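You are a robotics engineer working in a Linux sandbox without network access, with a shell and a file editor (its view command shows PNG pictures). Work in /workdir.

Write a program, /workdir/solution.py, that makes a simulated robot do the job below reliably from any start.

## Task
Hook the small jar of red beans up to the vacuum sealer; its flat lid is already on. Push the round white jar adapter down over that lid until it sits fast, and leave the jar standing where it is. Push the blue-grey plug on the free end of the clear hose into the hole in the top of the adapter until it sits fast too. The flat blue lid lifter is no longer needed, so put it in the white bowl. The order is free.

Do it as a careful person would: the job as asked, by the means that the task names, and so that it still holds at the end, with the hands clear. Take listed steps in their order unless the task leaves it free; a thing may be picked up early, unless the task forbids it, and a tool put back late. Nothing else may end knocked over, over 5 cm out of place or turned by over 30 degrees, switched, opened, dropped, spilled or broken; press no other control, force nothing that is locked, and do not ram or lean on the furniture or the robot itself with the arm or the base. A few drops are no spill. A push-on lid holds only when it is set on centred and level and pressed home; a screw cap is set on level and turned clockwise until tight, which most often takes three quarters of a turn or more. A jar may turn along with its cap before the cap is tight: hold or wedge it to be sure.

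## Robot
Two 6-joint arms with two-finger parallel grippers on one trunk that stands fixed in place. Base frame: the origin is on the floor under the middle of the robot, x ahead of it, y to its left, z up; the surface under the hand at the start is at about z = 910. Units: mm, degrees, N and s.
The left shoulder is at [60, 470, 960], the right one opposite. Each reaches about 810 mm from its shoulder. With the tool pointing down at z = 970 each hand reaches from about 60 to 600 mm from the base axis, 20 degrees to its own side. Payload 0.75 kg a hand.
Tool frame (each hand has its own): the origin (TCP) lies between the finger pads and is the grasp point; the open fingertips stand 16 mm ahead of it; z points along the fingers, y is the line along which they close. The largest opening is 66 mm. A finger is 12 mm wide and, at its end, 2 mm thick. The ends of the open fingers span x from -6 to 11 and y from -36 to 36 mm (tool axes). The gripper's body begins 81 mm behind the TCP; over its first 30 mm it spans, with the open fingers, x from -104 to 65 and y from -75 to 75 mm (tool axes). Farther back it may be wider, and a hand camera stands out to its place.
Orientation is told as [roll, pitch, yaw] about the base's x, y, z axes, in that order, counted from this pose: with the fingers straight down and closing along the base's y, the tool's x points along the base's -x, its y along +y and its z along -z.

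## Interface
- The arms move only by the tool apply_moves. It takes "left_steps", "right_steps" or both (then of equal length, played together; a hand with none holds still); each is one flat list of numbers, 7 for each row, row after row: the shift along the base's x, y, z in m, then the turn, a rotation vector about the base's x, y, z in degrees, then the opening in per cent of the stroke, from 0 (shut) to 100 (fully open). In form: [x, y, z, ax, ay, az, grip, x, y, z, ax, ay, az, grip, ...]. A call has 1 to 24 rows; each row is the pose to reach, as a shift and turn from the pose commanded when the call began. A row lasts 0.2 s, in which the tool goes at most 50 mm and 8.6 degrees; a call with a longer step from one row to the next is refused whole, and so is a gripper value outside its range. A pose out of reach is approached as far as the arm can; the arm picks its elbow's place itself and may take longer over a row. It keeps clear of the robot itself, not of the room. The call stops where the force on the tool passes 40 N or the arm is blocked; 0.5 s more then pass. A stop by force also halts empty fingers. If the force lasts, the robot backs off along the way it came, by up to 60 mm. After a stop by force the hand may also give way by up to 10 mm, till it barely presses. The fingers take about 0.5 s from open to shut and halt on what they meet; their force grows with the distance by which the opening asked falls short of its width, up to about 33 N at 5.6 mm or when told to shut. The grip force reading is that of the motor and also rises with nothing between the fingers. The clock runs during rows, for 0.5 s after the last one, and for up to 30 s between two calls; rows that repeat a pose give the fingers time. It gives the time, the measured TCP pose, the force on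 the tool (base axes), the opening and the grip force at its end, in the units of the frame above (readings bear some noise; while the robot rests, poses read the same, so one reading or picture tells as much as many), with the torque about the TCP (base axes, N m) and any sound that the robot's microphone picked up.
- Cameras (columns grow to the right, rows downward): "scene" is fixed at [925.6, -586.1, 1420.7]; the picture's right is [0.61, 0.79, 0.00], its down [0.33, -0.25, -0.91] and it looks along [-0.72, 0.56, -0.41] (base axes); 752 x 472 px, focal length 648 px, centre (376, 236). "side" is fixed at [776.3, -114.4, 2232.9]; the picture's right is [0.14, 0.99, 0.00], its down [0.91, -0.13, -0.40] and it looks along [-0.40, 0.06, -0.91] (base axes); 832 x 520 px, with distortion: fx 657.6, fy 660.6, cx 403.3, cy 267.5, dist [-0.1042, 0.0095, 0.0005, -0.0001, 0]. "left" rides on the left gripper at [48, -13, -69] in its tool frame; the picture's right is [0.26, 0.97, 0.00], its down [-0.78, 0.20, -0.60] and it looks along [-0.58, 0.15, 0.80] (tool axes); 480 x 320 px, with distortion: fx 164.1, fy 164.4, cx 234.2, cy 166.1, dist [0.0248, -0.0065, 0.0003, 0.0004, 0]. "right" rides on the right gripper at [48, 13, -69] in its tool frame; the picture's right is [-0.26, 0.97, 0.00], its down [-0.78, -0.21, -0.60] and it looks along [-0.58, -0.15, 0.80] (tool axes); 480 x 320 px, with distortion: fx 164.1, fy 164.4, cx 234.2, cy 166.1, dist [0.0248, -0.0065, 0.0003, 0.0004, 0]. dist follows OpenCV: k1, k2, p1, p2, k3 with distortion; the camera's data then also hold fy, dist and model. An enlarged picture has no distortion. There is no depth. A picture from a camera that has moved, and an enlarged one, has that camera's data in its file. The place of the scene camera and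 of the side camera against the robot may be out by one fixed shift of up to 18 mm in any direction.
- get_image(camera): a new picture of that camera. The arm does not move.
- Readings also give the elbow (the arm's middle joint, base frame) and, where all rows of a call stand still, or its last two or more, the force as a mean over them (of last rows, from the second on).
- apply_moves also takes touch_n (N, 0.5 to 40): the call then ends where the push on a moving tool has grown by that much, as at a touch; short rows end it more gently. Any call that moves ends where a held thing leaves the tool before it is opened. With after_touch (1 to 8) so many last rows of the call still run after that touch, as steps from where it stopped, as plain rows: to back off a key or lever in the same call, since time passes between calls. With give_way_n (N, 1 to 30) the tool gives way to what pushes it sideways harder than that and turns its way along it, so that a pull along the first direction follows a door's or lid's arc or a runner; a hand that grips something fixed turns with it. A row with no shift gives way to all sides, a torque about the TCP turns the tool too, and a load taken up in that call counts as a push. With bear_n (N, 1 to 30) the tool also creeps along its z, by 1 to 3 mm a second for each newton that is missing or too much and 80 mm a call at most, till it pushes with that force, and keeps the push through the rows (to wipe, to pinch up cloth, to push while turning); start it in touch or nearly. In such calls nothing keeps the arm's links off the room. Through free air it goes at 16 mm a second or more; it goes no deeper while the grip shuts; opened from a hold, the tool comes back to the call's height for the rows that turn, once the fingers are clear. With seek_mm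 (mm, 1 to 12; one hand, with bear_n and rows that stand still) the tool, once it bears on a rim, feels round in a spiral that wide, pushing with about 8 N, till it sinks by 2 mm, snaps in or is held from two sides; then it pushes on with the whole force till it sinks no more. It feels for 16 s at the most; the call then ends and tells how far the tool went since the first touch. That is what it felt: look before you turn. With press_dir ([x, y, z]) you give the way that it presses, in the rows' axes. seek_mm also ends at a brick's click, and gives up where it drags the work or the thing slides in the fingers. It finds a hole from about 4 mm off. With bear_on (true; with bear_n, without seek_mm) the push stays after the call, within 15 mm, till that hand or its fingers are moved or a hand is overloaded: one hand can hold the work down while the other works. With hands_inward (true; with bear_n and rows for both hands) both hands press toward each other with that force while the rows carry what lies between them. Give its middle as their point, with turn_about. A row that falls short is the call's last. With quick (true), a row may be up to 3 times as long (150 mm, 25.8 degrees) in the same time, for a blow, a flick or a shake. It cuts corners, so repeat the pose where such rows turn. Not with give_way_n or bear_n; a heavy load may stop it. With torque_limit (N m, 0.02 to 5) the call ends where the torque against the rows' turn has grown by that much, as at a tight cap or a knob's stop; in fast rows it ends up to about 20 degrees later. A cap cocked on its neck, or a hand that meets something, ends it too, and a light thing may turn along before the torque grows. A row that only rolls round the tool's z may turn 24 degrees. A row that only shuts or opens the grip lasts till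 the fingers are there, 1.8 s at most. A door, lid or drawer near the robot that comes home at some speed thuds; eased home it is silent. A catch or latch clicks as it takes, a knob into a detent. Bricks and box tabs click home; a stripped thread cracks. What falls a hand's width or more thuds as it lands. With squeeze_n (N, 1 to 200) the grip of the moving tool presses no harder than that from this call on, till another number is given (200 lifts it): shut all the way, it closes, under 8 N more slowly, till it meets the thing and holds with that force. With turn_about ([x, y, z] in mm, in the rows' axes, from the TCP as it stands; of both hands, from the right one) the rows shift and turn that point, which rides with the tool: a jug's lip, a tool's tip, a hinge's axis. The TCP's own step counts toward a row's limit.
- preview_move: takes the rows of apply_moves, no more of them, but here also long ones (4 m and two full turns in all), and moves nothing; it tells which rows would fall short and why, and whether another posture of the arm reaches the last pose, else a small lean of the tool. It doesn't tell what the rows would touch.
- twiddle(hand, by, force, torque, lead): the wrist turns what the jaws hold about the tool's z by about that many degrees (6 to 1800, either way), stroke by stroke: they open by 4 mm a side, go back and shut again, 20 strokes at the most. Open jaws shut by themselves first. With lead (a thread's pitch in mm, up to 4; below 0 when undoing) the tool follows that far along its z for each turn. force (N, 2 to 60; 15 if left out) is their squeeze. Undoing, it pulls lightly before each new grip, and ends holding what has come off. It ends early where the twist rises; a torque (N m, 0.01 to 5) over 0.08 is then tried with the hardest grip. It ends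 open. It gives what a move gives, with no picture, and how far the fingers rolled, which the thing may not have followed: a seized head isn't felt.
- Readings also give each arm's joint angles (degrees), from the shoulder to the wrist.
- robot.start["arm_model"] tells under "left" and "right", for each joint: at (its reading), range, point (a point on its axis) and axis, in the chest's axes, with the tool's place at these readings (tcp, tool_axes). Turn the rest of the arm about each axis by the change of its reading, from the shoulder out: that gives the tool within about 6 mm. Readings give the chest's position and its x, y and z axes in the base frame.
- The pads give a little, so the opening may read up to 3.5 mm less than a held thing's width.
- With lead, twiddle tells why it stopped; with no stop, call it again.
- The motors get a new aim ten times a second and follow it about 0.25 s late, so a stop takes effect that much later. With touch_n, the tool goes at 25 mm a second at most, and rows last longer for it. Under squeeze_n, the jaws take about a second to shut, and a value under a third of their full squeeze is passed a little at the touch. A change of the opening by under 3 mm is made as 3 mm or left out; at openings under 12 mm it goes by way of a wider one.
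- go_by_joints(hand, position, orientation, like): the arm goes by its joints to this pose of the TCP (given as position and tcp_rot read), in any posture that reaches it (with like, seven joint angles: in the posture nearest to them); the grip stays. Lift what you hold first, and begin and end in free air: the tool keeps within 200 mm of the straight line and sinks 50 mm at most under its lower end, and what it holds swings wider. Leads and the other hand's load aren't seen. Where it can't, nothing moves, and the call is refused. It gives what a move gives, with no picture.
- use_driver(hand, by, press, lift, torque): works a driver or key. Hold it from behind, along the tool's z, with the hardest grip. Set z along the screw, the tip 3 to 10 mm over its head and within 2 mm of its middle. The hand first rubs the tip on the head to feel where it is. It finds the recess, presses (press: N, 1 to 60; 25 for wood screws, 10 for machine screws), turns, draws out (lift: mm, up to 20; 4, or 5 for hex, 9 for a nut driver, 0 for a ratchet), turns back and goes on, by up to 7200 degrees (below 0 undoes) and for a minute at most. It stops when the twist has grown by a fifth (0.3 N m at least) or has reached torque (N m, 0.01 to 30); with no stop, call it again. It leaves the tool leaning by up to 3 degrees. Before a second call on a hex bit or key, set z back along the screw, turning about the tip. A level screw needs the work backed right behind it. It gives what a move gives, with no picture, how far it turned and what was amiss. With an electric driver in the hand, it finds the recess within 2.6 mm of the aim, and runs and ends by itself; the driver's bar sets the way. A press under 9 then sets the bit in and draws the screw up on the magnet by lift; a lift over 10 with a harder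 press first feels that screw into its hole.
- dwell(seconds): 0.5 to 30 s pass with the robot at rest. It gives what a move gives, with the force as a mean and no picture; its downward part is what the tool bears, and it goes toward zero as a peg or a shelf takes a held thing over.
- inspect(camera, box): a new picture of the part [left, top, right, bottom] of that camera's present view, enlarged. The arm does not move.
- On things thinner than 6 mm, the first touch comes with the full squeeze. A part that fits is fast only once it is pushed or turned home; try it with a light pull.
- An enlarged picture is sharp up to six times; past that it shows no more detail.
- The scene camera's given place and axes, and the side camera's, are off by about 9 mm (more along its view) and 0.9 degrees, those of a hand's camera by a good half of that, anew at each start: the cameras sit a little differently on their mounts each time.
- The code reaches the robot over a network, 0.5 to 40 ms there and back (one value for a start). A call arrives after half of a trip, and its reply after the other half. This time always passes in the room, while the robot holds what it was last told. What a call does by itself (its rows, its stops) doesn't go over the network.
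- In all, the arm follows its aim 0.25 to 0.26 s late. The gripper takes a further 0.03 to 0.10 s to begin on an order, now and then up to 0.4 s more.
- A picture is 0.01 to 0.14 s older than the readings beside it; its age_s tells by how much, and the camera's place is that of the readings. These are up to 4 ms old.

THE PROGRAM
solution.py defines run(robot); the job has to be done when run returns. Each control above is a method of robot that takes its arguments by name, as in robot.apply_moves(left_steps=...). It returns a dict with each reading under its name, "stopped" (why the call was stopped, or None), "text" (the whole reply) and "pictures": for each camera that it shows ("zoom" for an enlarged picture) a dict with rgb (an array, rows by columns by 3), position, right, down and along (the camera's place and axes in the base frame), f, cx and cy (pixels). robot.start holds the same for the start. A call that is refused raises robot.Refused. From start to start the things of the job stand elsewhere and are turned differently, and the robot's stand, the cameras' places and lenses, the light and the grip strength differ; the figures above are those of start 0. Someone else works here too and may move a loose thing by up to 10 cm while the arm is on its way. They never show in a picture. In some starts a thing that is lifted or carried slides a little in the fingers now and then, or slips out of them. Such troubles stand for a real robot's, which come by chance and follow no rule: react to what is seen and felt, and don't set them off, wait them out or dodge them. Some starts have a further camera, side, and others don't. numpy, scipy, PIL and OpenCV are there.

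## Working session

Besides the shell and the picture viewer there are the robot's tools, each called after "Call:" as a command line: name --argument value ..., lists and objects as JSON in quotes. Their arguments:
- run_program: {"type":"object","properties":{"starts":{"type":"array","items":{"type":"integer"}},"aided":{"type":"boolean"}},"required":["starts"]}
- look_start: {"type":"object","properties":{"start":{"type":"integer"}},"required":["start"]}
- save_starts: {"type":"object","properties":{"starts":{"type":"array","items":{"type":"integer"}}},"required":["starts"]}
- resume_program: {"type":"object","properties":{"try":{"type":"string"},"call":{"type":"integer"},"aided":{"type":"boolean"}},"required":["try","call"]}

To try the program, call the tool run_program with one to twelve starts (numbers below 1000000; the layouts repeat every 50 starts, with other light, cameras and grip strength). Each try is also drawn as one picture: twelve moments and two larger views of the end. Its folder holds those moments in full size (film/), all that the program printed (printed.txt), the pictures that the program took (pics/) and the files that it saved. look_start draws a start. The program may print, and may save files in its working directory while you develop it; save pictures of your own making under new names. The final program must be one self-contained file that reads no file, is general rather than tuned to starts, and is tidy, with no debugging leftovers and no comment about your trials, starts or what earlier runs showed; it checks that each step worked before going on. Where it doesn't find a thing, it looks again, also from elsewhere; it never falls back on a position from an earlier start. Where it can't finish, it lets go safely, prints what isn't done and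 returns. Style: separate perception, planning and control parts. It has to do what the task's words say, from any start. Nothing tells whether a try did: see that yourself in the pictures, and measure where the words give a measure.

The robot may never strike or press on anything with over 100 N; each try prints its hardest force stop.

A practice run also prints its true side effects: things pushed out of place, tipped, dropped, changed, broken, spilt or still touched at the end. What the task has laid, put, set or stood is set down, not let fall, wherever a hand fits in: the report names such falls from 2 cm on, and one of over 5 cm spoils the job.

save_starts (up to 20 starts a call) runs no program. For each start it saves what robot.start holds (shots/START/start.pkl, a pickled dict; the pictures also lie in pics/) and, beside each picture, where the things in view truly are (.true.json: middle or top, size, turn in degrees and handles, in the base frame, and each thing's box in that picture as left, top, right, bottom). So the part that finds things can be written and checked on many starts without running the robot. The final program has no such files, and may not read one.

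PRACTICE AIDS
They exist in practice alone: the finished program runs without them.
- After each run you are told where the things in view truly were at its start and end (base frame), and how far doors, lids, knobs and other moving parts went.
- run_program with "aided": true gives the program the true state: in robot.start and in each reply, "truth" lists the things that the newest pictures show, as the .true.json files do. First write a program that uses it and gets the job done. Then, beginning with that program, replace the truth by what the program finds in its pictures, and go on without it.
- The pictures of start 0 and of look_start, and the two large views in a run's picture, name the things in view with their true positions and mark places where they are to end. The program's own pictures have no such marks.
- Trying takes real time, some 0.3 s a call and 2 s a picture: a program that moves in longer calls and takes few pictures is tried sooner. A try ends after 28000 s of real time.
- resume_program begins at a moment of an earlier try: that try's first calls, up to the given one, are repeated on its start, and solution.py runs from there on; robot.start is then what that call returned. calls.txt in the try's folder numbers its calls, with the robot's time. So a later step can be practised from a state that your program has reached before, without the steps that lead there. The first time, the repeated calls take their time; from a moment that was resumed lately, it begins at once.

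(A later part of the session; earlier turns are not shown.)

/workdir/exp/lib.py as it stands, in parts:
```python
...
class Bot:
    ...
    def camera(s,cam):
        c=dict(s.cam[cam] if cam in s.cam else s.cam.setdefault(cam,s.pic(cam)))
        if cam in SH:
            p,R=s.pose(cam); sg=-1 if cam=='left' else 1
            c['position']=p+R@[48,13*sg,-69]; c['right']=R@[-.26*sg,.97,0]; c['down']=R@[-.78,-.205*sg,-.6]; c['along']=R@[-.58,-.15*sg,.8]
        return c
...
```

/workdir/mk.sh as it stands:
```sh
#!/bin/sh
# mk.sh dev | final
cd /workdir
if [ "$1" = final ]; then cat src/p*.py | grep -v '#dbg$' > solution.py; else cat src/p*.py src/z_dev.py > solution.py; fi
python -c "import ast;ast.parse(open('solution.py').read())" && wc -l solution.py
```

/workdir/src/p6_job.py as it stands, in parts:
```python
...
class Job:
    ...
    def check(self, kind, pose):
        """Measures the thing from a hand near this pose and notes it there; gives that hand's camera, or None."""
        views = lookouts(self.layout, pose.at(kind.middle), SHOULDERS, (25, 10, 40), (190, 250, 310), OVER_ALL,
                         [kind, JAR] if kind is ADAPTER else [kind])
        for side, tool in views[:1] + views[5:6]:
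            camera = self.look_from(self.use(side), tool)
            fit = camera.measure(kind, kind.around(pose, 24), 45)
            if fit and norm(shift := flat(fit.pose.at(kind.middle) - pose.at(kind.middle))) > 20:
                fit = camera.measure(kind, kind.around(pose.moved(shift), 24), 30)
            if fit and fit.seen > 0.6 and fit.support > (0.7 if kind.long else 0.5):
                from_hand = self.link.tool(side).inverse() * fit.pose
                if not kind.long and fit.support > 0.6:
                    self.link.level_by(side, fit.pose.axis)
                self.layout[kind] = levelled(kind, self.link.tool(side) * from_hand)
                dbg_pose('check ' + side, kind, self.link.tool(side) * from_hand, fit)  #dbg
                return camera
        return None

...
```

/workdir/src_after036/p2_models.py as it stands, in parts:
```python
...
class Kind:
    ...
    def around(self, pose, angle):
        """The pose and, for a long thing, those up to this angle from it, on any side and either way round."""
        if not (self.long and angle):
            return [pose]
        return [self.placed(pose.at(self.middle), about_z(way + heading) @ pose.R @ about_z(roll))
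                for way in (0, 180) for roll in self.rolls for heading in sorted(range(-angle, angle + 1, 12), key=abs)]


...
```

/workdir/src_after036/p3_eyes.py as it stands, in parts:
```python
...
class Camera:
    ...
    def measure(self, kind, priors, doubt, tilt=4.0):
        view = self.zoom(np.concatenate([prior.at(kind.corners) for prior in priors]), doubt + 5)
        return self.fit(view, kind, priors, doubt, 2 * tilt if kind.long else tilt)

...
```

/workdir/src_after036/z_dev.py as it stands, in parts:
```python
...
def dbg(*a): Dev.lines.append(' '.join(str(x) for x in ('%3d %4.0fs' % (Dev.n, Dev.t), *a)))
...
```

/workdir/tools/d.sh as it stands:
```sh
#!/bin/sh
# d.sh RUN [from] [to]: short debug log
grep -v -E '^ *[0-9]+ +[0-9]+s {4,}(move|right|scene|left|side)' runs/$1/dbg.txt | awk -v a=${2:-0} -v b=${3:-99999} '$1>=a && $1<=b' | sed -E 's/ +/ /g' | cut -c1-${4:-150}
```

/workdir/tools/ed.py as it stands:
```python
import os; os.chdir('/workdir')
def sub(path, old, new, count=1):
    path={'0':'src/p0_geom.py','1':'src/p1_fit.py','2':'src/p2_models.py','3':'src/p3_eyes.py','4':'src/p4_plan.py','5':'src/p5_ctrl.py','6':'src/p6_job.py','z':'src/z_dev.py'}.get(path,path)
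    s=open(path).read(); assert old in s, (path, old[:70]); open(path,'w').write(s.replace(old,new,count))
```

View /workdir/view/m.png

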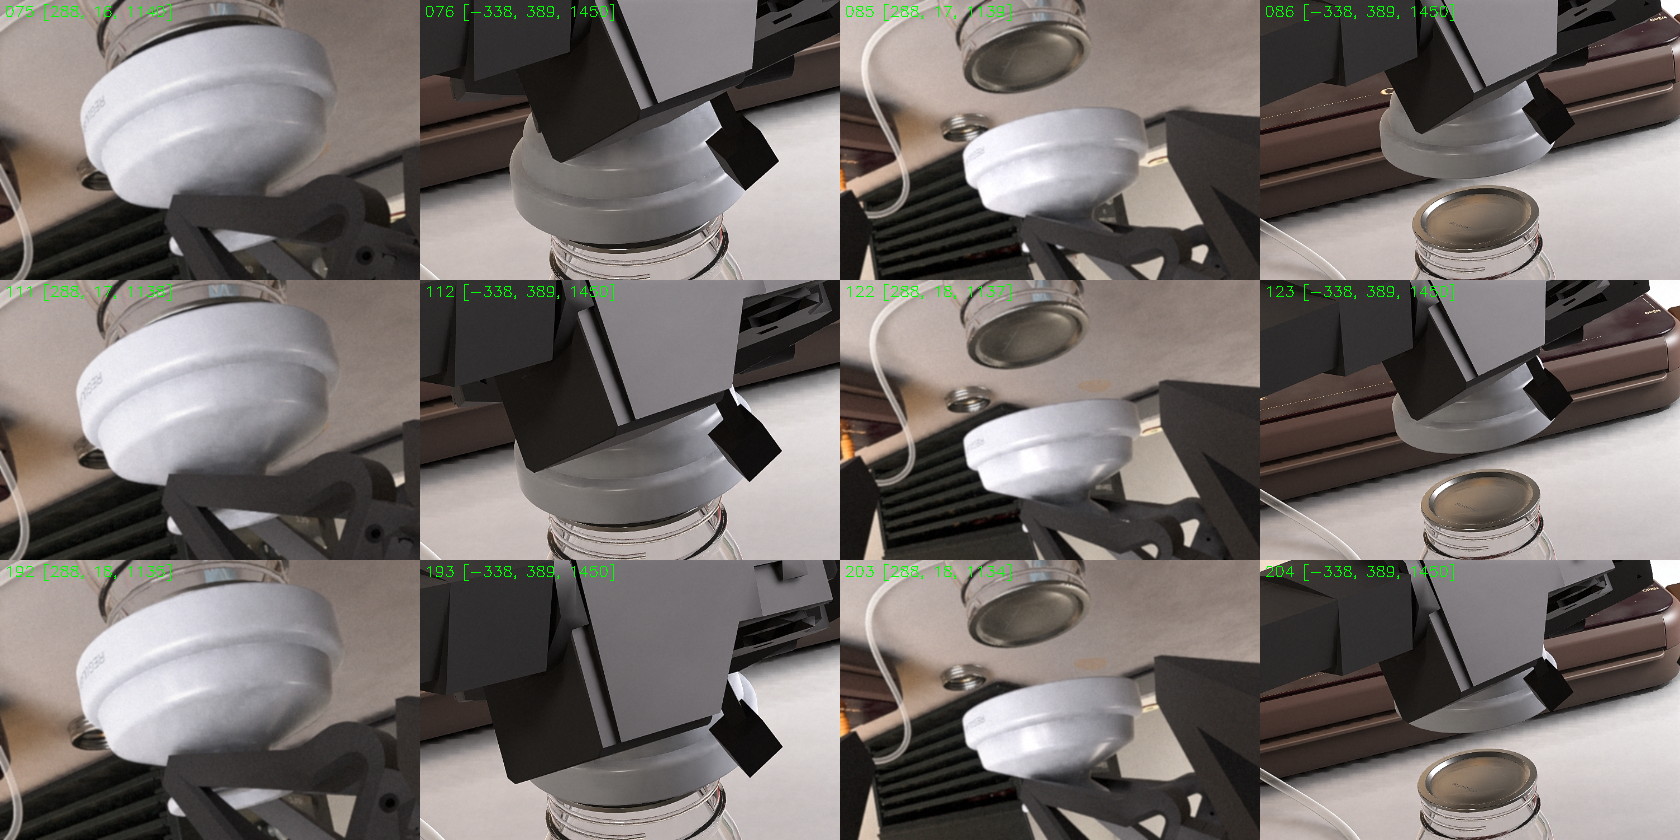

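```bash
cd /workdir; ls -d runs/0[2-9]*/dbg.txt | wc -l; grep -H -E "TROUBLE|NOT WHERE" runs/0[2-9]*/dbg.txt | sed -E 's#runs/([^/]*)/dbg.txt: *[0-9]+ +[0-9]+s #\1 #' | sort | uniq -c | cut -c1-130
```

```text
57
      1 020_start16 NOT WHERE PLANNED
      1 020_start16 TROUBLE the left arm was stopped in row 5 (left hand): the held thing left the tool; the commanded pose is now
      1 020_start28 TROUBLE the fingers missed the lid lifter
      1 020_start28 TROUBLE the right arm was stopped in row 3 (right hand): the force on the tool passed its limit at 40 N (the r
      1 020_start3 TROUBLE the left arm was stopped in row 4 (left hand): the held thing left the tool; the commanded pose is now 
     16 020_start7 NOT WHERE PLANNED
      2 020_start7 TROUBLE the lid lifter could not be taken
      1 020_start7 TROUBLE the right arm was stopped in row 2 (right hand): the force on the tool passed its limit at 40 N (the re
      1 020_start7 TROUBLE the right arm was stopped in row 6 (right hand): the held thing left the tool; the commanded pose is no
      1 020_start7 TROUBLE there is no room to take the lid lifter
      1 021_start20 TROUBLE the adapter did not go into its seat
      1 021_start28 NOT WHERE PLANNED
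      1 021_start28 TROUBLE the bowl was not seen under the lid lifter
      1 021_start30 NOT WHERE PLANNED
      1 021_start7 NOT WHERE PLANNED
      1 022_start22 NOT WHERE PLANNED
      1 022_start22 TROUBLE the adapter did not go into its seat
      1 022_start41 NOT WHERE PLANNED
      1 023_start11 NOT WHERE PLANNED
      1 023_start11 TROUBLE the left arm was stopped in row 4 (left hand): the held thing left the tool; the commanded pose is now
      1 023_start13 TROUBLE the plug did not go into its seat
      1 023_start16 NOT WHERE PLANNED
      1 023_start24 TROUBLE the left arm was stopped in row 7 (left hand): the held thing left the tool; the commanded pose is now
      1 023_start24 TROUBLE the plug did not go into its seat
      4 023_start24 TROUBLE there is no room to set the plug down
      1 023_start27 NOT WHERE PLANNED
      1 024_start2 TROUBLE the fingers missed the adapter
      1 024_start48 TROUBLE the right arm was stopped in row 7 (right hand): the held thing left the tool; the commanded pose is n
      1 024_start49 NOT WHERE PLANNED
      1 026_start53 NOT WHERE PLANNED
      1 026_start59 NOT WHERE PLANNED
      1 026_start64 NOT WHERE PLANNED
      1 026_start64 TROUBLE the right arm was stopped in row 5 (right hand): the held thing left the tool; the commanded pose is n
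      1 028_start126 NOT WHERE PLANNED
      2 036_start143 TROUBLE the left arm was stopped in row 4 (left hand): the held thing left the tool; the commanded pose is no
      2 036_start143 TROUBLE the left arm was stopped in row 6 (left hand): the held thing left the tool; the commanded pose is no
      1 036_start176 NOT WHERE PLANNED
```

```bash
cd /workdir && python - <<'EOF'
exec(open('/workdir/tools/ed.py').read())
sub('6', """            fit = camera.measure(kind, kind.around(pose, 24), 45)
""", """            fit = camera.measure(kind, kind.around(pose, 24), 45)
            if fit and not kind.long and fit.support < 0.65:
                # A weak fit may be another round thing, with the right one farther off.
                fit = camera.measure(kind, [pose], 80)
                dbg('WIDE', kind.name, fit and fit.support)  #dbg
""")
EOF
./mk.sh dev; for d in runs/02[46]_* runs/036_* runs/039_*; do printf "%s:%s/%s " ${d#runs/} $(grep -c "move -2 " $d/dbg.txt) $(grep -c "move -1.5 " $d/dbg.txt); done; echo; for k in bowl adapter "jar with the adapter"; do grep -h "check [a-z]* $k \[" runs/0[2-9]*/dbg.txt | awk '{print $(NF-2)}' | sort -n | head -8 | tr '\n' ' '; echo $k; done
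```

```text
1984 solution.py
024_start13:3/1 024_start2:1/1 024_start24:1/1 024_start32:1/1 024_start34:1/1 024_start44:1/1 024_start48:2/1 024_start49:1/1 026_start53:1/1 026_start54:2/1 026_start56:1/1 026_start59:1/1 026_start60:1/1 026_start62:1/1 026_start64:1/1 026_start65:1/1 026_start68:1/1 026_start71:1/1 036_start135:1/1 036_start136:1/1 036_start142:1/1 036_start143:1/1 036_start145:1/1 036_start176:1/1 039_start237:1/1 039_start318:1/1 
0.64 0.64 0.65 0.65 0.65 0.66 0.66 0.66 bowl
0.73 0.73 0.74 0.75 0.76 0.76 0.76 0.76 adapter
0.76 0.79 0.79 0.82 0.82 0.84 0.85 0.85 jar with the adapter
```

Call:
run_program --starts '[318,401,403,407,409,412,415,417,419,422,427,429]' --aided true

```text
start 318: the program ran to its end; ended at 424 s after 260 calls; force stops 0; side effects: none; picture: runs/040_start318/film.png
truly, at the start (base frame, mm): sealed bean jar middle [311.0, 128.0, 971.0], turned 65.0 degrees; jar sealer adapter middle [469.0, -2.0, 936.0], turned -136.0 degrees; lid lifter middle [279.0, -135.0, 919.0], turned 12.0 degrees; used dish top [397.0, -315.0, 918.0], turned 7.0 degrees; sealed bean jar lid middle [311.0, 128.0, 1032.0], turned -5.0 degrees; grey hose plug middle [442.0, 239.0, 916.0], turned -78.0 degrees; used dish middle [397.0, -315.0, 944.0], turned 7.0 degrees; clear hose middle [609.0, 190.0, 956.0]
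truly, at the end (base frame, mm): sealed bean jar middle [311.0, 127.0, 971.0], turned 65.0 degrees; jar sealer adapter middle [311.0, 127.0, 1044.0], turned -134.0 degrees; lid lifter middle [396.0, -313.0, 956.0], turned 11.0 degrees; used dish top [396.0, -315.0, 918.0], turned 7.0 degrees; used dish middle [396.0, -315.0, 944.0], turned 7.0 degrees; spare jar lid middle [545.0, -485.0, 912.0], turned -50.0 degrees; grey hose plug middle [311.0, 128.0, 1077.0], turned 62.0 degrees; sealed bean jar lid middle [311.0, 127.0, 1032.0], turned -4.0 degrees; kitchen scale tare button middle [464.0, 725.0, 929.0], slid to -0.0 (shut 0.0, open 2.0); clear hose middle [525.0, 161.0, 1069.0]; empty pint jar middle [590.0, -700.0, 971.0], turned -80.0 degrees; dehydrator timer dial middle [661.0, 675.0, 1020.0], turned to 0.0 degrees (shut 0.0, open 270.0)
truly, parts that move: kitchen scale tare button slides from 0 (shut) to 2 (open) mm: -0 at the start, -0 to -0 on the way, -0 at the end; dehydrator timer dial turns from 0 (shut) to 270 (open) degrees: 0 at the start, 0 to 0 on the way, 0 at the end; top right unit drawer slides from 0 (shut) to 475 (open) mm: 0 at the start, 0 to 0 on the way, 0 at the end; sealer lock lever turns from 0 (shut) to 75 (open) degrees: 0 at the start, 0 to 0 on the way, -0 at the end; sealer lid turns from 0 (shut) to 100 (open) degrees: -0 at the start, -0 to -0 on the way, -0 at the end; vacuum button slides from 0 (shut) to 2 (open) mm: -0 at the start, -0 to -0 on the way, -0 at the end; seal button slides from 0 (shut) to 2 (open) mm: -0 at the start, -0 to -0 on the way, -0 at the end; stop button slides from 0 (shut) to 2 (open) mm: -0 at the start, -0 to -0 on the way, -0 at the end
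260  424s END cpu 101

start 401: the program ran to its end; ended at 347 s after 222 calls; force stops 0; side effects: none; picture: runs/040_start401/film.png
truly, at the start (base frame, mm): sealed bean jar middle [376.0, 244.0, 971.0], turned -54.0 degrees; jar sealer adapter middle [470.0, 20.0, 936.0], turned -70.0 degrees; lid lifter middle [322.0, 106.0, 919.0], turned -64.0 degrees; used dish top [326.0, -285.0, 918.0], turned 34.0 degrees; sealed bean jar lid middle [376.0, 244.0, 1032.0], turned -124.0 degrees; used dish middle [326.0, -285.0, 944.0], turned 34.0 degrees; grey hose plug middle [442.0, 339.0, 916.0], turned -78.0 degrees; spare jar lid middle [545.0, -385.0, 912.0], turned -50.0 degrees; empty pint jar middle [590.0, -600.0, 971.0], turned -80.0 degrees; clear hose middle [609.0, 290.0, 956.0]; bent used jar lid middle [525.0, -678.0, 914.0], turned 110.0 degrees; top right unit drawer middle [457.0, -455.0, 781.0], slid to 0.0 (shut 0.0, open 475.0)
truly, at the end (base frame, mm): sealed bean jar middle [376.0, 244.0, 971.0], turned -54.0 degrees; jar sealer adapter middle [376.0, 244.0, 1044.0], turned -65.0 degrees; lid lifter middle [325.0, -285.0, 956.0], turned -79.0 degrees; used dish top [327.0, -285.0, 918.0], turned 35.0 degrees; grey hose plug middle [377.0, 244.0, 1077.0], turned 72.0 degrees; sealed bean jar lid middle [376.0, 244.0, 1032.0], turned -122.0 degrees; used dish middle [327.0, -285.0, 944.0], turned 35.0 degrees; clear hose middle [564.0, 268.0, 1066.0]; spare jar lid middle [545.0, -385.0, 912.0], turned -50.0 degrees; empty pint jar middle [590.0, -600.0, 971.0], turned -80.0 degrees; bent used jar lid middle [525.0, -678.0, 914.0], turned 110.0 degrees; screw band middle [685.0, 472.0, 919.0], turned -90.0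 degrees
truly, parts that move: top right unit drawer slides from 0 (shut) to 475 (open) mm: 0 at the start, 0 to 0 on the way, 0 at the end; sealer lid turns from 0 (shut) to 100 (open) degrees: -0 at the start, -0 to -0 on the way, -0 at the end; sealer lock lever turns from 0 (shut) to 75 (open) degrees: 0 at the start, 0 to 0 on the way, -0 at the end; vacuum button slides from 0 (shut) to 2 (open) mm: -0 at the start, -0 to -0 on the way, -0 at the end; seal button slides from 0 (shut) to 2 (open) mm: -0 at the start, -0 to -0 on the way, -0 at the end; stop button slides from 0 (shut) to 2 (open) mm: -0 at the start, -0 to -0 on the way, -0 at the end
222  347s END cpu 59

start 403: the program ran to its end; ended at 1181 s after 659 calls; force stops 0; side effects: none; picture: runs/040_start403/film.png
truly, at the start (base frame, mm): sealed bean jar middle [424.0, 199.0, 971.0], turned -118.0 degrees; jar sealer adapter middle [430.0, 9.0, 936.0], turned 173.0 degrees; lid lifter middle [417.0, -91.0, 919.0], turned 8.0 degrees; used dish top [407.0, -236.0, 918.0], turned 166.0 degrees; sealed bean jar lid middle [424.0, 199.0, 1032.0], turned 172.0 degrees; grey hose plug middle [492.0, 289.0, 916.0], turned -78.0 degrees; used dish middle [407.0, -236.0, 944.0], turned 166.0 degrees; spare jar lid middle [595.0, -435.0, 912.0], turned -50.0 degrees; clear hose middle [659.0, 240.0, 956.0]; empty pint jar middle [640.0, -650.0, 971.0], turned -80.0 degrees; top right unit drawer middle [507.0, -505.0, 781.0], slid to 0.0 (shut 0.0, open 475.0)
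truly, at the end (base frame, mm): sealed bean jar middle [424.0, 199.0, 971.0], turned -118.0 degrees; jar sealer adapter middle [424.0, 199.0, 1044.0], turned 169.0 degrees; lid lifter middle [371.0, -164.0, 919.0], turned 10.0 degrees; used dish top [400.0, -227.0, 918.0], turned 163.0 degrees; grey hose plug middle [424.0, 199.0, 1077.0], turned 73.0 degrees; sealed bean jar lid middle [424.0, 199.0, 1032.0], turned 173.0 degrees; used dish middle [400.0, -227.0, 944.0], turned 163.0 degrees; spare jar lid middle [595.0, -435.0, 912.0], turned -50.0 degrees; clear hose middle [612.0, 222.0, 1067.0]; empty pint jar middle [640.0, -650.0, 971.0], turned -80.0 degrees; top right unit drawer middle [507.0, -505.0, 781.0], slid to 0.0 (shut 0.0, open 475.0); kitchen scale tare button middle [514.0, 775.0, 929.0], slid to -0.0 (shut 0.0, open 2.0); bent used jar lid middle [575.0, -728.0, 914.0], turned 110.0 degrees
truly, parts that move: top right unit drawer slides from 0 (shut) to 475 (open) mm: 0 at the start, 0 to 0 on the way, 0 at the end; kitchen scale tare button slides from 0 (shut) to 2 (open) mm: -0 at the start, -0 to -0 on the way, -0 at the end; sealer lid turns from 0 (shut) to 100 (open) degrees: -0 at the start, -0 to -0 on the way, -0 at the end; sealer lock lever turns from 0 (shut) to 75 (open) degrees: 0 at the start, 0 to 0 on the way, 0 at the end; vacuum button slides from 0 (shut) to 2 (open) mm: -0 at the start, -0 to -0 on the way, -0 at the end; seal button slides from 0 (shut) to 2 (open) mm: -0 at the start, -0 to -0 on the way, -0 at the end; dehydrator timer dial turns from 0 (shut) to 270 (open) degrees: 0 at the start, 0 to 0 on the way, 0 at the end
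Trouble: the lid lifter was not found
Trouble: the lid lifter was not found
Trouble: the lid lifter was not found
Trouble: the lid lifter was not found
Trouble: the lid lifter was not found
Trouble: the lid lifter was not found
Trouble: the lid lifter was not found
Trouble: the lid lifter was not found
Not done: the lid lifter is not in its place
659 1181s END cpu 434

start 407: the program ran to its end; ended at 305 s after 209 calls; force stops 0; side effects: none; picture: runs/040_start407/film.png
truly, at the start (base frame, mm): sealed bean jar middle [375.0, 125.0, 971.0], turned -86.0 degrees; jar sealer adapter middle [400.0, -16.0, 936.0], turned 11.0 degrees; lid lifter middle [259.0, -57.0, 919.0], turned 94.0 degrees; used dish top [454.0, -280.0, 918.0], turned 150.0 degrees; sealed bean jar lid middle [375.0, 125.0, 1032.0], turned -156.0 degrees; grey hose plug middle [442.0, 239.0, 916.0], turned -78.0 degrees; used dish middle [454.0, -280.0, 944.0], turned 150.0 degrees; clear hose middle [609.0, 190.0, 956.0]
truly, at the end (base frame, mm): sealed bean jar middle [373.0, 122.0, 971.0], turned -83.0 degrees; jar sealer adapter middle [373.0, 122.0, 1044.0], turned 3.0 degrees; lid lifter middle [453.0, -281.0, 957.0], turned 94.0 degrees; used dish top [454.0, -280.0, 918.0], turned 150.0 degrees; used dish middle [454.0, -280.0, 944.0], turned 150.0 degrees; spare jar lid middle [545.0, -485.0, 912.0], turned -50.0 degrees; grey hose plug middle [373.0, 123.0, 1077.0], turned 81.0 degrees; sealed bean jar lid middle [373.0, 122.0, 1032.0], turned -151.0 degrees; clear hose middle [561.0, 162.0, 1068.0]; empty pint jar middle [590.0, -700.0, 971.0], turned -80.0 degrees; dehydrator timer dial middle [661.0, 675.0, 1020.0], turned to 0.0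 degrees (shut 0.0, open 270.0)
truly, parts that move: dehydrator timer dial turns from 0 (shut) to 270 (open) degrees: 0 at the start, 0 to 0 on the way, 0 at the end; top right unit drawer slides from 0 (shut) to 475 (open) mm: 0 at the start, 0 to 0 on the way, 0 at the end; kitchen scale tare button slides from 0 (shut) to 2 (open) mm: -0 at the start, -0 to -0 on the way, -0 at the end; sealer lock lever turns from 0 (shut) to 75 (open) degrees: 0 at the start, 0 to 0 on the way, 0 at the end; sealer lid turns from 0 (shut) to 100 (open) degrees: -0 at the start, -0 to -0 on the way, -0 at the end; right middle cupboard door turns from 0 (shut) to 108 (open) degrees: 0 at the start, 0 to 0 on the way, 0 at the end; stop button slides from 0 (shut) to 2 (open) mm: -0 at the start, -0 to -0 on the way, -0 at the end; seal button slides from 0 (shut) to 2 (open) mm: -0 at the start, -0 to -0 on the way, -0 at the end
209  305s END cpu 51

start 409: the program ran to its end; ended at 385 s after 249 calls; force stops 0; side effects: none; picture: runs/040_start409/film.png
truly, at the start (base frame, mm): sealed bean jar middle [407.0, 135.0, 971.0], turned 107.0 degrees; jar sealer adapter middle [487.0, -6.0, 936.0], turned -118.0 degrees; lid lifter middle [325.0, -96.0, 919.0], turned 78.0 degrees; used dish top [467.0, -312.0, 918.0], turned -97.0 degrees; sealed bean jar lid middle [407.0, 135.0, 1032.0], turned 37.0 degrees; grey hose plug middle [442.0, 239.0, 916.0], turned -78.0 degrees; used dish middle [467.0, -312.0, 944.0], turned -97.0 degrees; clear hose middle [609.0, 190.0, 956.0]
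truly, at the end (base frame, mm): sealed bean jar middle [406.0, 135.0, 971.0], turned 107.0 degrees; jar sealer adapter middle [406.0, 135.0, 1044.0], turned -134.0 degrees; lid lifter middle [466.0, -312.0, 956.0], turned 78.0 degrees; used dish top [467.0, -312.0, 918.0], turned -97.0 degrees; used dish middle [467.0, -312.0, 944.0], turned -97.0 degrees; spare jar lid middle [545.0, -485.0, 912.0], turned -50.0 degrees; grey hose plug middle [406.0, 135.0, 1077.0], turned 70.0 degrees; kitchen scale tare button middle [464.0, 725.0, 929.0], slid to -0.0 (shut 0.0, open 2.0); sealed bean jar lid middle [406.0, 135.0, 1032.0], turned 38.0 degrees; empty pint jar middle [590.0, -700.0, 971.0], turned -80.0 degrees; clear hose middle [579.0, 163.0, 1065.0]; dehydrator timer dial middle [661.0, 675.0, 1020.0], turned to 0.0 degrees (shut 0.0, open 270.0)
truly, parts that move: kitchen scale tare button slides from 0 (shut) to 2 (open) mm: -0 at the start, -0 to -0 on the way, -0 at the end; dehydrator timer dial turns from 0 (shut) to 270 (open) degrees: 0 at the start, 0 to 0 on the way, 0 at the end; top right unit drawer slides from 0 (shut) to 475 (open) mm: 0 at the start, 0 to 0 on the way, 0 at the end; sealer lock lever turns from 0 (shut) to 75 (open) degrees: 0 at the start, 0 to 0 on the way, -0 at the end; sealer lid turns from 0 (shut) to 100 (open) degrees: -0 at the start, -0 to -0 on the way, -0 at the end; vacuum button slides from 0 (shut) to 2 (open) mm: -0 at the start, -0 to -0 on the way, -0 at the end; right middle cupboard door turns from 0 (shut) to 108 (open) degrees: 0 at the start, 0 to 0 on the way, 0 at the end; second right unit drawer slides from 0 (shut) to 475 (open) mm: 0 at the start, 0 to 0 on the way, 0 at the end
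249  385s END cpu 77

start 412: the program ran to its end; ended at 346 s after 225 calls; force stops 0; side effects: none; picture: runs/040_start412/film.png
truly, at the start (base frame, mm): sealed bean jar middle [426.0, 143.0, 971.0], turned -53.0 degrees; jar sealer adapter middle [598.0, -123.0, 936.0], turned -179.0 degrees; lid lifter middle [421.0, -9.0, 919.0], turned -71.0 degrees; used dish top [462.0, -275.0, 918.0], turned -100.0 degrees; sealed bean jar lid middle [426.0, 143.0, 1032.0], turned -123.0 degrees; used dish middle [462.0, -275.0, 944.0], turned -100.0 degrees; grey hose plug middle [542.0, 239.0, 916.0], turned -78.0 degrees
truly, at the end (base frame, mm): sealed bean jar middle [426.0, 143.0, 971.0], turned -53.0 degrees; jar sealer adapter middle [426.0, 143.0, 1044.0], turned 161.0 degrees; lid lifter middle [460.0, -273.0, 957.0], turned -85.0 degrees; used dish top [463.0, -274.0, 918.0], turned -100.0 degrees; used dish middle [463.0, -274.0, 944.0], turned -100.0 degrees; grey hose plug middle [426.0, 144.0, 1077.0], turned 64.0 degrees; sealed bean jar lid middle [426.0, 143.0, 1032.0], turned -121.0 degrees; spare jar lid middle [645.0, -485.0, 912.0], turned -50.0 degrees; kitchen scale tare button middle [564.0, 725.0, 929.0], slid to -0.0 (shut 0.0, open 2.0)
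truly, parts that move: kitchen scale tare button slides from 0 (shut) to 2 (open) mm: -0 at the start, -0 to -0 on the way, -0 at the end; top right unit drawer slides from 0 (shut) to 475 (open) mm: 0 at the start, 0 to 0 on the way, 0 at the end; sealer lock lever turns from 0 (shut) to 75 (open) degrees: 0 at the start, 0 to 0 on the way, 0 at the end; sealer lid turns from 0 (shut) to 100 (open) degrees: -0 at the start, -0 to -0 on the way, -0 at the end; stop button slides from 0 (shut) to 2 (open) mm: -0 at the start, -0 to -0 on the way, -0 at the end; seal button slides from 0 (shut) to 2 (open) mm: -0 at the start, -0 to -0 on the way, -0 at the end; right middle cupboard door turns from 0 (shut) to 108 (open) degrees: 0 at the start, 0 to 0 on the way, 0 at the end; second right unit drawer slides from 0 (shut) to 475 (open) mm: 0 at the start, 0 to 0 on the way, 0 at the end
225  346s END cpu 56

start 415: the program ran to its end; ended at 413 s after 243 calls; force stops 0; side effects: none; picture: runs/040_start415/film.png
truly, at the start (base frame, mm): sealed bean jar middle [316.0, 201.0, 971.0], turned 115.0 degrees; jar sealer adapter middle [447.0, 134.0, 936.0], turned -21.0 degrees; lid lifter middle [317.0, 80.0, 919.0], turned -40.0 degrees; used dish top [372.0, -139.0, 918.0], turned -120.0 degrees; sealed bean jar lid middle [316.0, 201.0, 1032.0], turned 45.0 degrees; grey hose plug middle [442.0, 389.0, 916.0], turned -78.0 degrees; empty pint jar middle [590.0, -550.0, 971.0], turned -80.0 degrees; bent used jar lid middle [525.0, -628.0, 914.0], turned 110.0 degrees; clear hose middle [609.0, 340.0, 956.0]; spare jar lid middle [545.0, -335.0, 912.0], turned -50.0 degrees; used dish middle [372.0, -139.0, 944.0], turned -120.0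 degrees; top right unit drawer middle [457.0, -405.0, 781.0], slid to 0.0 (shut 0.0, open 475.0); vacuum sealer plug middle [680.0, -688.0, 1052.0], turned 180.0 degrees
truly, at the end (base frame, mm): sealed bean jar middle [316.0, 201.0, 971.0], turned 115.0 degrees; jar sealer adapter middle [316.0, 201.0, 1044.0], turned -19.0 degrees; lid lifter middle [372.0, -139.0, 957.0], turned -53.0 degrees; used dish top [372.0, -139.0, 918.0], turned -119.0 degrees; grey hose plug middle [317.0, 201.0, 1077.0], turned 59.0 degrees; clear hose middle [522.0, 269.0, 1067.0]; sealed bean jar lid middle [316.0, 201.0, 1032.0], turned 46.0 degrees; empty pint jar middle [590.0, -550.0, 971.0], turned -80.0 degrees; bent used jar lid middle [525.0, -628.0, 914.0], turned 110.0 degrees; spare jar lid middle [545.0, -335.0, 912.0], turned -50.0 degrees; used dish middle [372.0, -139.0, 944.0], turned -119.0 degrees; vacuum sealer plug middle [680.0, -688.0, 1052.0], turned 180.0 degrees; dial middle [705.0, -560.0, 958.0], turned to 0.0 degrees (shut 0.0, open 355.0); screw band middle [685.0, 522.0, 919.0], turned -90.0 degrees
truly, parts that move: top right unit drawer slides from 0 (shut) to 475 (open) mm: 0 at the start, 0 to 0 on the way, 0 at the end; dial turns from 0 (shut) to 355 (open) degrees: 0 at the start, 0 to 0 on the way, 0 at the end; sealer lid turns from 0 (shut) to 100 (open) degrees: -0 at the start, -0 to -0 on the way, -0 at the end; sealer lock lever turns from 0 (shut) to 75 (open) degrees: 0 at the start, 0 to 0 on the way, -0 at the end; vacuum button slides from 0 (shut) to 2 (open) mm: -0 at the start, -0 to -0 on the way, -0 at the end; seal button slides from 0 (shut) to 2 (open) mm: -0 at the start, -0 to -0 on the way, -0 at the end
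Trouble: the right arm was stopped in row 4 (right hand): the held thing left the tool; the commanded pose is now the measured one
243  414s END cpu 82

start 417: the program ran to its end; ended at 434 s after 287 calls; force stops 0; side effects: none; picture: runs/040_start417/film.png
truly, at the start (base frame, mm): sealed bean jar middle [427.0, 203.0, 971.0], turned -96.0 degrees; jar sealer adapter middle [525.0, 39.0, 936.0], turned -174.0 degrees; lid lifter middle [412.0, -28.0, 919.0], turned -108.0 degrees; used dish top [424.0, -221.0, 918.0], turned 120.0 degrees; sealed bean jar lid middle [427.0, 203.0, 1032.0], turned -166.0 degrees; grey hose plug middle [492.0, 289.0, 916.0], turned -78.0 degrees; used dish middle [424.0, -221.0, 944.0], turned 120.0 degrees; spare jar lid middle [595.0, -435.0, 912.0], turned -50.0 degrees; clear hose middle [659.0, 240.0, 956.0]; empty pint jar middle [640.0, -650.0, 971.0], turned -80.0 degrees; top right unit drawer middle [507.0, -505.0, 781.0], slid to 0.0 (shut 0.0, open 475.0)
truly, at the end (base frame, mm): sealed bean jar middle [428.0, 203.0, 971.0], turned -97.0 degrees; jar sealer adapter middle [428.0, 203.0, 1044.0], turned -174.0 degrees; lid lifter middle [423.0, -220.0, 956.0], turned -107.0 degrees; used dish top [424.0, -221.0, 918.0], turned 120.0 degrees; grey hose plug middle [428.0, 203.0, 1077.0], turned 72.0 degrees; sealed bean jar lid middle [428.0, 203.0, 1032.0], turned -165.0 degrees; used dish middle [424.0, -221.0, 944.0], turned 120.0 degrees; spare jar lid middle [595.0, -435.0, 912.0], turned -50.0 degrees; clear hose middle [614.0, 223.0, 1066.0]; empty pint jar middle [640.0, -650.0, 971.0], turned -80.0 degrees; top right unit drawer middle [507.0, -505.0, 781.0], slid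 to 0.0 (shut 0.0, open 475.0); kitchen scale tare button middle [514.0, 775.0, 929.0], slid to -0.0 (shut 0.0, open 2.0); bent used jar lid middle [575.0, -728.0, 914.0], turned 110.0 degrees
truly, parts that move: top right unit drawer slides from 0 (shut) to 475 (open) mm: 0 at the start, 0 to 0 on the way, 0 at the end; sealer lock lever turns from 0 (shut) to 75 (open) degrees: 0 at the start, 0 to 0 on the way, -0 at the end; sealer lid turns from 0 (shut) to 100 (open) degrees: -0 at the start, -0 to -0 on the way, -0 at the end; vacuum button slides from 0 (shut) to 2 (open) mm: -0 at the start, -0 to -0 on the way, -0 at the end; right middle cupboard door turns from 0 (shut) to 108 (open) degrees: 0 at the start, 0 to 0 on the way, 0 at the end; second right unit drawer slides from 0 (shut) to 475 (open) mm: 0 at the start, 0 to 0 on the way, 0 at the end; stop button slides from 0 (shut) to 2 (open) mm: -0 at the start, -0 to -0 on the way, -0 at the end; seal button slides from 0 (shut) to 2 (open) mm: -0 at the start, -0 to -0 on the way, -0 at the end
287  434s END cpu 86

start 419: the program ran to its end; ended at 1019 s after 514 calls; force stops 0; side effects: lid lifter was dropped, not set down; lid lifter was let fall 9 cm into its place; picture: runs/040_start419/film.png
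truly, at the start (base frame, mm): sealed bean jar middle [393.0, 193.0, 971.0], turned 3.0 degrees; jar sealer adapter middle [412.0, 37.0, 936.0], turned 77.0 degrees; lid lifter middle [467.0, -90.0, 919.0], turned -169.0 degrees; used dish top [474.0, -261.0, 918.0], turned -28.0 degrees; sealed bean jar lid middle [393.0, 193.0, 1032.0], turned -67.0 degrees; used dish middle [474.0, -261.0, 944.0], turned -28.0 degrees; grey hose plug middle [492.0, 289.0, 916.0], turned -78.0 degrees
truly, at the end (base frame, mm): sealed bean jar middle [393.0, 192.0, 971.0], turned 3.0 degrees; jar sealer adapter middle [393.0, 192.0, 1044.0], turned 75.0 degrees; lid lifter middle [548.0, -183.0, 919.0], turned 178.0 degrees; used dish top [474.0, -261.0, 918.0], turned -28.0 degrees; grey hose plug middle [393.0, 193.0, 1077.0], turned 71.0 degrees; sealed bean jar lid middle [393.0, 192.0, 1032.0], turned -66.0 degrees; used dish middle [474.0, -261.0, 944.0], turned -28.0 degrees; spare jar lid middle [595.0, -435.0, 912.0], turned -50.0 degrees; clear hose middle [595.0, 221.0, 1069.0]; empty pint jar middle [640.0, -650.0, 971.0], turned -80.0 degrees; top right unit drawer middle [507.0, -505.0, 781.0], slid to 0.0 (shut 0.0, open 475.0); kitchen scale tare button middle [514.0, 775.0, 929.0], slid to -0.0 (shut 0.0, open 2.0); bent used jar lid middle [575.0, -728.0, 914.0], turned 110.0 degrees
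truly, parts that move: kitchen scale tare button slides from 0 (shut) to 2 (open) mm: -0 at the start, -0 to -0 on the way, -0 at the end; top right unit drawer slides from 0 (shut) to 475 (open) mm: 0 at the start, 0 to 0 on the way, 0 at the end; sealer lock lever turns from 0 (shut) to 75 (open) degrees: 0 at the start, 0 to 0 on the way, -0 at the end; sealer lid turns from 0 (shut) to 100 (open) degrees: -0 at the start, -0 to -0 on the way, -0 at the end; stop button slides from 0 (shut) to 2 (open) mm: -0 at the start, -0 to -0 on the way, -0 at the end; seal button slides from 0 (shut) to 2 (open) mm: -0 at the start, -0 to -0 on the way, -0 at the end; vacuum button slides from 0 (shut) to 2 (open) mm: -0 at the start, -0 to -0 on the way, -0 at the end
Trouble: the right arm was stopped in row 6 (right hand): the held thing left the tool; the commanded pose is now the measured one
Trouble: there is no room to take the lid lifter
Trouble: there is no room to take the lid lifter
Trouble: there is no room to take the lid lifter
Trouble: there is no room to take the lid lifter
Trouble: there is no room to take the lid lifter
Trouble: there is no room to take the lid lifter
Trouble: there is no room to take the lid lifter
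Not done: the lid lifter is not in its place
514 1019s END cpu 329

start 422: the program ran to its end; ended at 361 s after 227 calls; force stops 0; side effects: none; picture: runs/040_start422/film.png
truly, at the start (base frame, mm): sealed bean jar middle [355.0, 42.0, 971.0], turned -73.0 degrees; jar sealer adapter middle [497.0, 45.0, 936.0], turned 161.0 degrees; lid lifter middle [463.0, -86.0, 919.0], turned 161.0 degrees; used dish top [303.0, -263.0, 918.0], turned -153.0 degrees; sealed bean jar lid middle [355.0, 42.0, 1032.0], turned -143.0 degrees; used dish middle [303.0, -263.0, 944.0], turned -153.0 degrees; grey hose plug middle [442.0, 289.0, 916.0], turned -78.0 degrees; clear hose middle [609.0, 240.0, 956.0]
truly, at the end (base frame, mm): sealed bean jar middle [355.0, 41.0, 971.0], turned -73.0 degrees; jar sealer adapter middle [355.0, 41.0, 1044.0], turned 166.0 degrees; lid lifter middle [305.0, -262.0, 956.0], turned 161.0 degrees; used dish top [304.0, -262.0, 918.0], turned -153.0 degrees; used dish middle [304.0, -262.0, 944.0], turned -153.0 degrees; spare jar lid middle [545.0, -435.0, 912.0], turned -50.0 degrees; empty pint jar middle [590.0, -650.0, 971.0], turned -80.0 degrees; clear hose middle [546.0, 144.0, 1069.0]; kitchen scale tare button middle [464.0, 775.0, 929.0], slid to -0.0 (shut 0.0, open 2.0); grey hose plug middle [355.0, 41.0, 1077.0], turned 72.0 degrees
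truly, parts that move: kitchen scale tare button slides from 0 (shut) to 2 (open) mm: -0 at the start, -0 to -0 on the way, -0 at the end; top right unit drawer slides from 0 (shut) to 475 (open) mm: 0 at the start, 0 to 0 on the way, 0 at the end; sealer lid turns from 0 (shut) to 100 (open) degrees: -0 at the start, -0 to -0 on the way, -0 at the end; sealer lock lever turns from 0 (shut) to 75 (open) degrees: 0 at the start, 0 to 0 on the way, -0 at the end; vacuum button slides from 0 (shut) to 2 (open) mm: -0 at the start, -0 to -0 on the way, -0 at the end; seal button slides from 0 (shut) to 2 (open) mm: -0 at the start, -0 to -0 on the way, -0 at the end; stop button slides from 0 (shut) to 2 (open) mm: -0 at the start, -0 to -0 on the way, -0 at the end; second right unit drawer slides from 0 (shut) to 475 (open) mm: 0 at the start, 0 to 0 on the way, 0 at the end
Trouble: the left arm was stopped in row 7 (left hand): the held thing left the tool; the commanded pose is now the measured one
227  361s END cpu 65

start 427: the program ran to its end; ended at 403 s after 255 calls; force stops 0; side effects: none; picture: runs/040_start427/film.png
truly, at the start (base frame, mm): sealed bean jar middle [338.0, 191.0, 971.0], turned 18.0 degrees; jar sealer adapter middle [443.0, 61.0, 936.0], turned -165.0 degrees; lid lifter middle [283.0, -104.0, 919.0], turned 86.0 degrees; used dish top [468.0, -119.0, 918.0], turned -141.0 degrees; sealed bean jar lid middle [338.0, 191.0, 1032.0], turned -52.0 degrees; grey hose plug middle [442.0, 389.0, 916.0], turned -78.0 degrees; empty pint jar middle [590.0, -550.0, 971.0], turned -80.0 degrees; bent used jar lid middle [525.0, -628.0, 914.0], turned 110.0 degrees; spare jar lid middle [545.0, -335.0, 912.0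], turned -50.0 degrees; clear hose middle [609.0, 340.0, 956.0]; used dish middle [468.0, -119.0, 944.0], turned -141.0 degrees; vacuum sealer plug middle [680.0, -688.0, 1052.0], turned 180.0 degrees
truly, at the end (base frame, mm): sealed bean jar middle [338.0, 190.0, 971.0], turned 18.0 degrees; jar sealer adapter middle [338.0, 190.0, 1044.0], turned -165.0 degrees; lid lifter middle [456.0, -134.0, 959.0], turned 55.0 degrees; used dish top [463.0, -125.0, 918.0], turned -141.0 degrees; grey hose plug middle [338.0, 190.0, 1077.0], turned 83.0 degrees; clear hose middle [538.0, 269.0, 1070.0]; sealed bean jar lid middle [338.0, 190.0, 1032.0], turned -51.0 degrees; empty pint jar middle [590.0, -550.0, 971.0], turned -80.0 degrees; bent used jar lid middle [525.0, -628.0, 914.0], turned 110.0 degrees; spare jar lid middle [545.0, -335.0, 912.0], turned -50.0 degrees; vacuum sealer plug middle [680.0, -688.0, 1052.0], turned 180.0 degrees; used dish middle [463.0, -125.0, 944.0], turned -141.0 degrees; dial middle [705.0, -560.0, 958.0], turned to 0.0 degrees (shut 0.0, open 355.0); screw band middle [685.0, 522.0, 919.0], turned -90.0 degrees
truly, parts that move: sealer lock lever turns from 0 (shut) to 75 (open) degrees: 0 at the start, 0 to 0 on the way, -0 at the end; stop button slides from 0 (shut) to 2 (open) mm: -0 at the start, -0 to -0 on the way, -0 at the end; dial turns from 0 (shut) to 355 (open) degrees: 0 at the start, 0 to 0 on the way, 0 at the end; sealer lid turns from 0 (shut) to 100 (open) degrees: -0 at the start, -0 to -0 on the way, -0 at the end; vacuum button slides from 0 (shut) to 2 (open) mm: -0 at the start, -0 to -0 on the way, -0 at the end; top right unit drawer slides from 0 (shut) to 475 (open) mm: 0 at the start, 0 to 0 on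 the way, 0 at the end; seal button slides from 0 (shut) to 2 (open) mm: -0 at the start, -0 to -0 on the way, -0 at the end
255  403s END cpu 103

start 429: the program ran to its end; ended at 451 s after 317 calls; force stops 0; side effects: none; picture: runs/040_start429/film.png
truly, at the start (base frame, mm): sealed bean jar middle [428.0, 178.0, 971.0], turned 89.0 degrees; jar sealer adapter middle [400.0, -1.0, 936.0], turned 9.0 degrees; lid lifter middle [336.0, -162.0, 919.0], turned -147.0 degrees; used dish top [436.0, -338.0, 918.0], turned -163.0 degrees; sealed bean jar lid middle [428.0, 178.0, 1032.0], turned 19.0 degrees; used dish middle [436.0, -338.0, 944.0], turned -163.0 degrees; grey hose plug middle [492.0, 289.0, 916.0], turned -78.0 degrees
truly, at the end (base frame, mm): sealed bean jar middle [428.0, 177.0, 971.0], turned 89.0 degrees; jar sealer adapter middle [428.0, 177.0, 1044.0], turned 10.0 degrees; lid lifter middle [435.0, -338.0, 956.0], turned -147.0 degrees; used dish top [435.0, -339.0, 918.0], turned -163.0 degrees; used dish middle [435.0, -339.0, 944.0], turned -163.0 degrees; grey hose plug middle [428.0, 177.0, 1077.0], turned 71.0 degrees; sealed bean jar lid middle [428.0, 177.0, 1032.0], turned 21.0 degrees; spare jar lid middle [595.0, -435.0, 912.0], turned -50.0 degrees; clear hose middle [614.0, 211.0, 1066.0]; empty pint jar middle [640.0, -650.0, 971.0], turned -80.0 degrees; top right unit drawer middle [507.0, -505.0, 781.0], slid to 0.0 (shut 0.0, open 475.0); bent used jar lid middle [575.0, -728.0, 914.0], turned 110.0 degrees
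truly, parts that move: top right unit drawer slides from 0 (shut) to 475 (open) mm: 0 at the start, 0 to 0 on the way, 0 at the end; sealer lid turns from 0 (shut) to 100 (open) degrees: -0 at the start, -0 to -0 on the way, -0 at the end; dial turns from 0 (shut) to 355 (open) degrees: 0 at the start, 0 to 0 on the way, 0 at the end; sealer lock lever turns from 0 (shut) to 75 (open) degrees: 0 at the start, 0 to 0 on the way, -0 at the end; right middle cupboard door turns from 0 (shut) to 108 (open) degrees: 0 at the start, 0 to 0 on the way, 0 at the end; second right unit drawer slides from 0 (shut) to 475 (open) mm: 0 at the start, 0 to 0 on the way, 0 at the end; vacuum button slides from 0 (shut) to 2 (open) mm: -0 at the start, -0 to -0 on the way, -0 at the end
317  451s END cpu 99
```

```bash
cd /workdir; tools/d.sh 040_start403 25 85 130 | grep -v "travel miss" | head -32; echo; tools/d.sh 040_start419 25 110 130 | grep -v "travel miss\|slant" | head -32
```

```text
 25 37s slant left [ 3.4 -1.6 0. ]
 25 37s check left jar [ 423.5 203. 1032.7] err [-0.5 4. -0.3] tilt 0.7 sup 0.82 seen 1.00
 28 46s mount right [-0.3 -0.4 6. ] sup 0.91
 30 46s check right lid lifter [ 421.5 -101.9 910.6] err [ 4.5 -10.9 -8.4] head 12 pitch 1 roll -1 sup 0.94 seen 1.00
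 33 60s check left plug [492.3 293.4 915.1] err [ 0.3 4.4 -0.9] head -78 pitch -4 roll 7 sup 0.95 seen 1.00
 33 60s take adapter left final True cost 0.0 [-52. 39. 63. 5. 46. -10.]
 35 66s standoff 110 adapter [432.3 14.2 935.9] err [ 2.3 5.2 -0.1] tilt 1.4 sup 0.71 seen 1.00
 39 69s standoff 45 adapter [431.6 13.3 935.3] err [ 1.6 4.3 -0.7] tilt 1.3 sup 0.69 seen 1.00
 42 72s standoff 16 adapter [431.3 13. 934.9] err [ 1.3 4. -1.1] tilt 1.5 sup 0.75 seen 1.00
 43 73s miss [ 0.3 -0.4 -0.7]
 44 75s width 41.5
 46 79s carried adapter [-33. 12. 64. -8. 72. 11.]
 47 79s hold adapter [5.3 0. 3.4] moved [-0.6 0.7 -1.1] turned [ 1.5 -1.6 -0.9] sup 0.82 seen 0.78
 51 88s GAP [ 5.3 -6.1 75.2] ax [0.7 3.2] true [ 4.7 -5.5 75.7] tilt 3 F [7.7, -6.0, 3.1] op 40.6
 54 92s GAP [ 1.1 1. 62.6] ax [-0.2 -0.1] true [ 1.1 2. 62.7] tilt 0 F [17.5, -10.3, 10.8] op 40.6
 57 95s GAP [-1.1 0.3 24.5] ax [-0.5 -0.3] true [-0.8 1.1 24.7] tilt 0 F [15.6, -9.5, 7.6] op 40.6
 62 99s GAP [-1.2 0.2 7.1] ax [-0.7 -0.4] true [-1.7 1.2 7.7] tilt 0 F [-12.3, 5.5, -10.6] op 40.6
 67 103s GAP [ 0. -0.4 4.6] ax [-0. 0.6] true [0. 0.7 3.7] tilt 1 F [15.1, -10.8, 7.2] op 40.6
 76 110s GAP [ 0.5 -0.3 -14.9] ax [-0.3 -0.4] true [ 1.1 0.2 -15.3] tilt 0 F [11.3, -6.2, 14.4] op 40.6
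 79 114s adapter released ja[424 199 971] t0 ad[ 424 199 1042] t0 pl[492 289 916] t90 li[417 -91 919] t0 bo[ 407 -236 944] t0
 82 118s press look adapter [ 423.1 203. 1041.4] err [-0.9 4. -0.6] tilt 1.2 sup 0.76 seen 1.00

 28 58s check left plug [488.5 283.3 916.3] err [-3.5 -5.7 0.3] head -83 pitch 0 roll -3 sup 0.97 seen 1.00
 29 65s take lid lifter right final True cost 2.5 [44. 50. 47. -6. 75. 34.]
 33 73s standoff 110 lid lifter [470.7 -93.5 917.3] err [ 3.7 -3.5 -1.7] head -169 pitch -1 roll 0 sup 0.84 seen 1.00
 38 80s NOT WHERE PLANNED
 41 85s glimpse bowl [ 474.7 -255. 944. ] err [0.7 6. 0. ] tilt 0.9 
 43 85s glimpse adapter [412.6 41. 936. ] err [0.6 4. 0. ] tilt 0.8 
 45 85s glimpse jar [ 398.4 186.4 1033. ] err [ 5.4 -6.6 0. ] tilt 0.8 
 47 85s glimpse lid lifter [ 527.1 -102.2 919.6] err [-0.9 5.8 0.6] head -170 pitch 1 roll -1 
 49 85s glimpse plug [486.5 312.1 916.6] err [-5.5 23.1 0.6] head -81 pitch -1 roll -2 
 52 100s check right bowl [ 478.5 -265.1 944.6] err [ 4.5 -4.1 0.6] tilt 0.3 sup 0.69 seen 1.00
 55 110s check left adapter [408.9 33.8 938.1] err [-3.1 -3.2 2.1] tilt 0.0 sup 0.77 seen 1.00
 57 113s check left jar [ 389.1 191.2 1034.9] err [-3.9 -1.8 1.9] tilt 0.4 sup 0.88 seen 1.00
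 60 123s check right lid lifter [ 535. -111.1 915.7] err [ 7. -3.1 -3.3] head -169 pitch -2 roll 1 sup 0.89 seen 1.00
 64 135s check left plug [488.9 283.1 916. ] err [-3.1 -5.9 0. ] head -82 pitch -1 roll -2 sup 0.97 seen 1.00
 65 141s take lid lifter right final True cost 3.9 [ 44. 56. 40. -28. 66. 38.]
 70 150s standoff 110 lid lifter [ 534. -113.6 906. ] err [ 6. -5.6 -13. ] head -170 pitch -5 roll -179 sup 0.86 seen 0.71
 73 154s standoff 45 lid lifter [ 534.4 -113.2 907.3] err [ 6.4 -5.2 -11.7] head -171 pitch -1 roll 179 sup 0.86 seen 0.57
 75 156s standoff 16 lid lifter [ 534.9 -113.2 906.2] err [ 6.9 -5.2 -12.8] head -171 pitch -1 roll 180 sup 0.93 seen 0.32
 79 161s bear 2 [ 561.5 -104.9 929.2] [20.9, 20.4, 8.5] snaps 0 None ja[393 193 971] t0 ad[412 37 936] t0 pl[492 289 916] t90 li[ 
 79 161s miss [ 1.7 -0.3 1.3]
 80 162s width 23.6
 82 166s >> stopped in row 6 (right hand): the held thing left the tool; the commanded pose is now the measured one
 82 166s TROUBLE the right arm was stopped in row 6 (right hand): the held thing left the tool; the commanded pose is now the meas
 89 177s glimpse bowl [ 474.6 -255. 944. ] err [0.6 6. 0. ] tilt 1.0 
 91 177s glimpse adapter [412.6 41. 936. ] err [0.6 4. 0. ] tilt 0.8 
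 93 177s glimpse jar [ 398.4 186.2 1033. ] err [ 5.4 -6.8 0. ] tilt 0.7 
 97 177s glimpse lid lifter [ 548.2 -186. 916.8] err [ 0.2 -3. -2.2] head 180 pitch 2 roll -179 
 99 177s glimpse plug [486.5 311.7 916.6] err [-5.5 22.7 0.6] head -81 pitch -1 roll -2 
102 197s check right bowl [ 478.9 -264.8 945.5] err [ 4.9 -3.8 1.5] tilt 0.3 sup 0.66 seen 1.00
105 206s check left adapter [408.8 33.9 937.9] err [-3.2 -3.1 1.9] tilt 0.1 sup 0.79 seen 1.00
107 209s check left jar [ 389.2 191.2 1035. ] err [-3.8 -1.8 2. ] tilt 0.6 sup 0.87 seen 1.00
110 217s check right bowl [ 479. -264.9 944.6] err [ 5. -3.9 0.6] tilt 0.3 sup 0.73 seen 1.00
```

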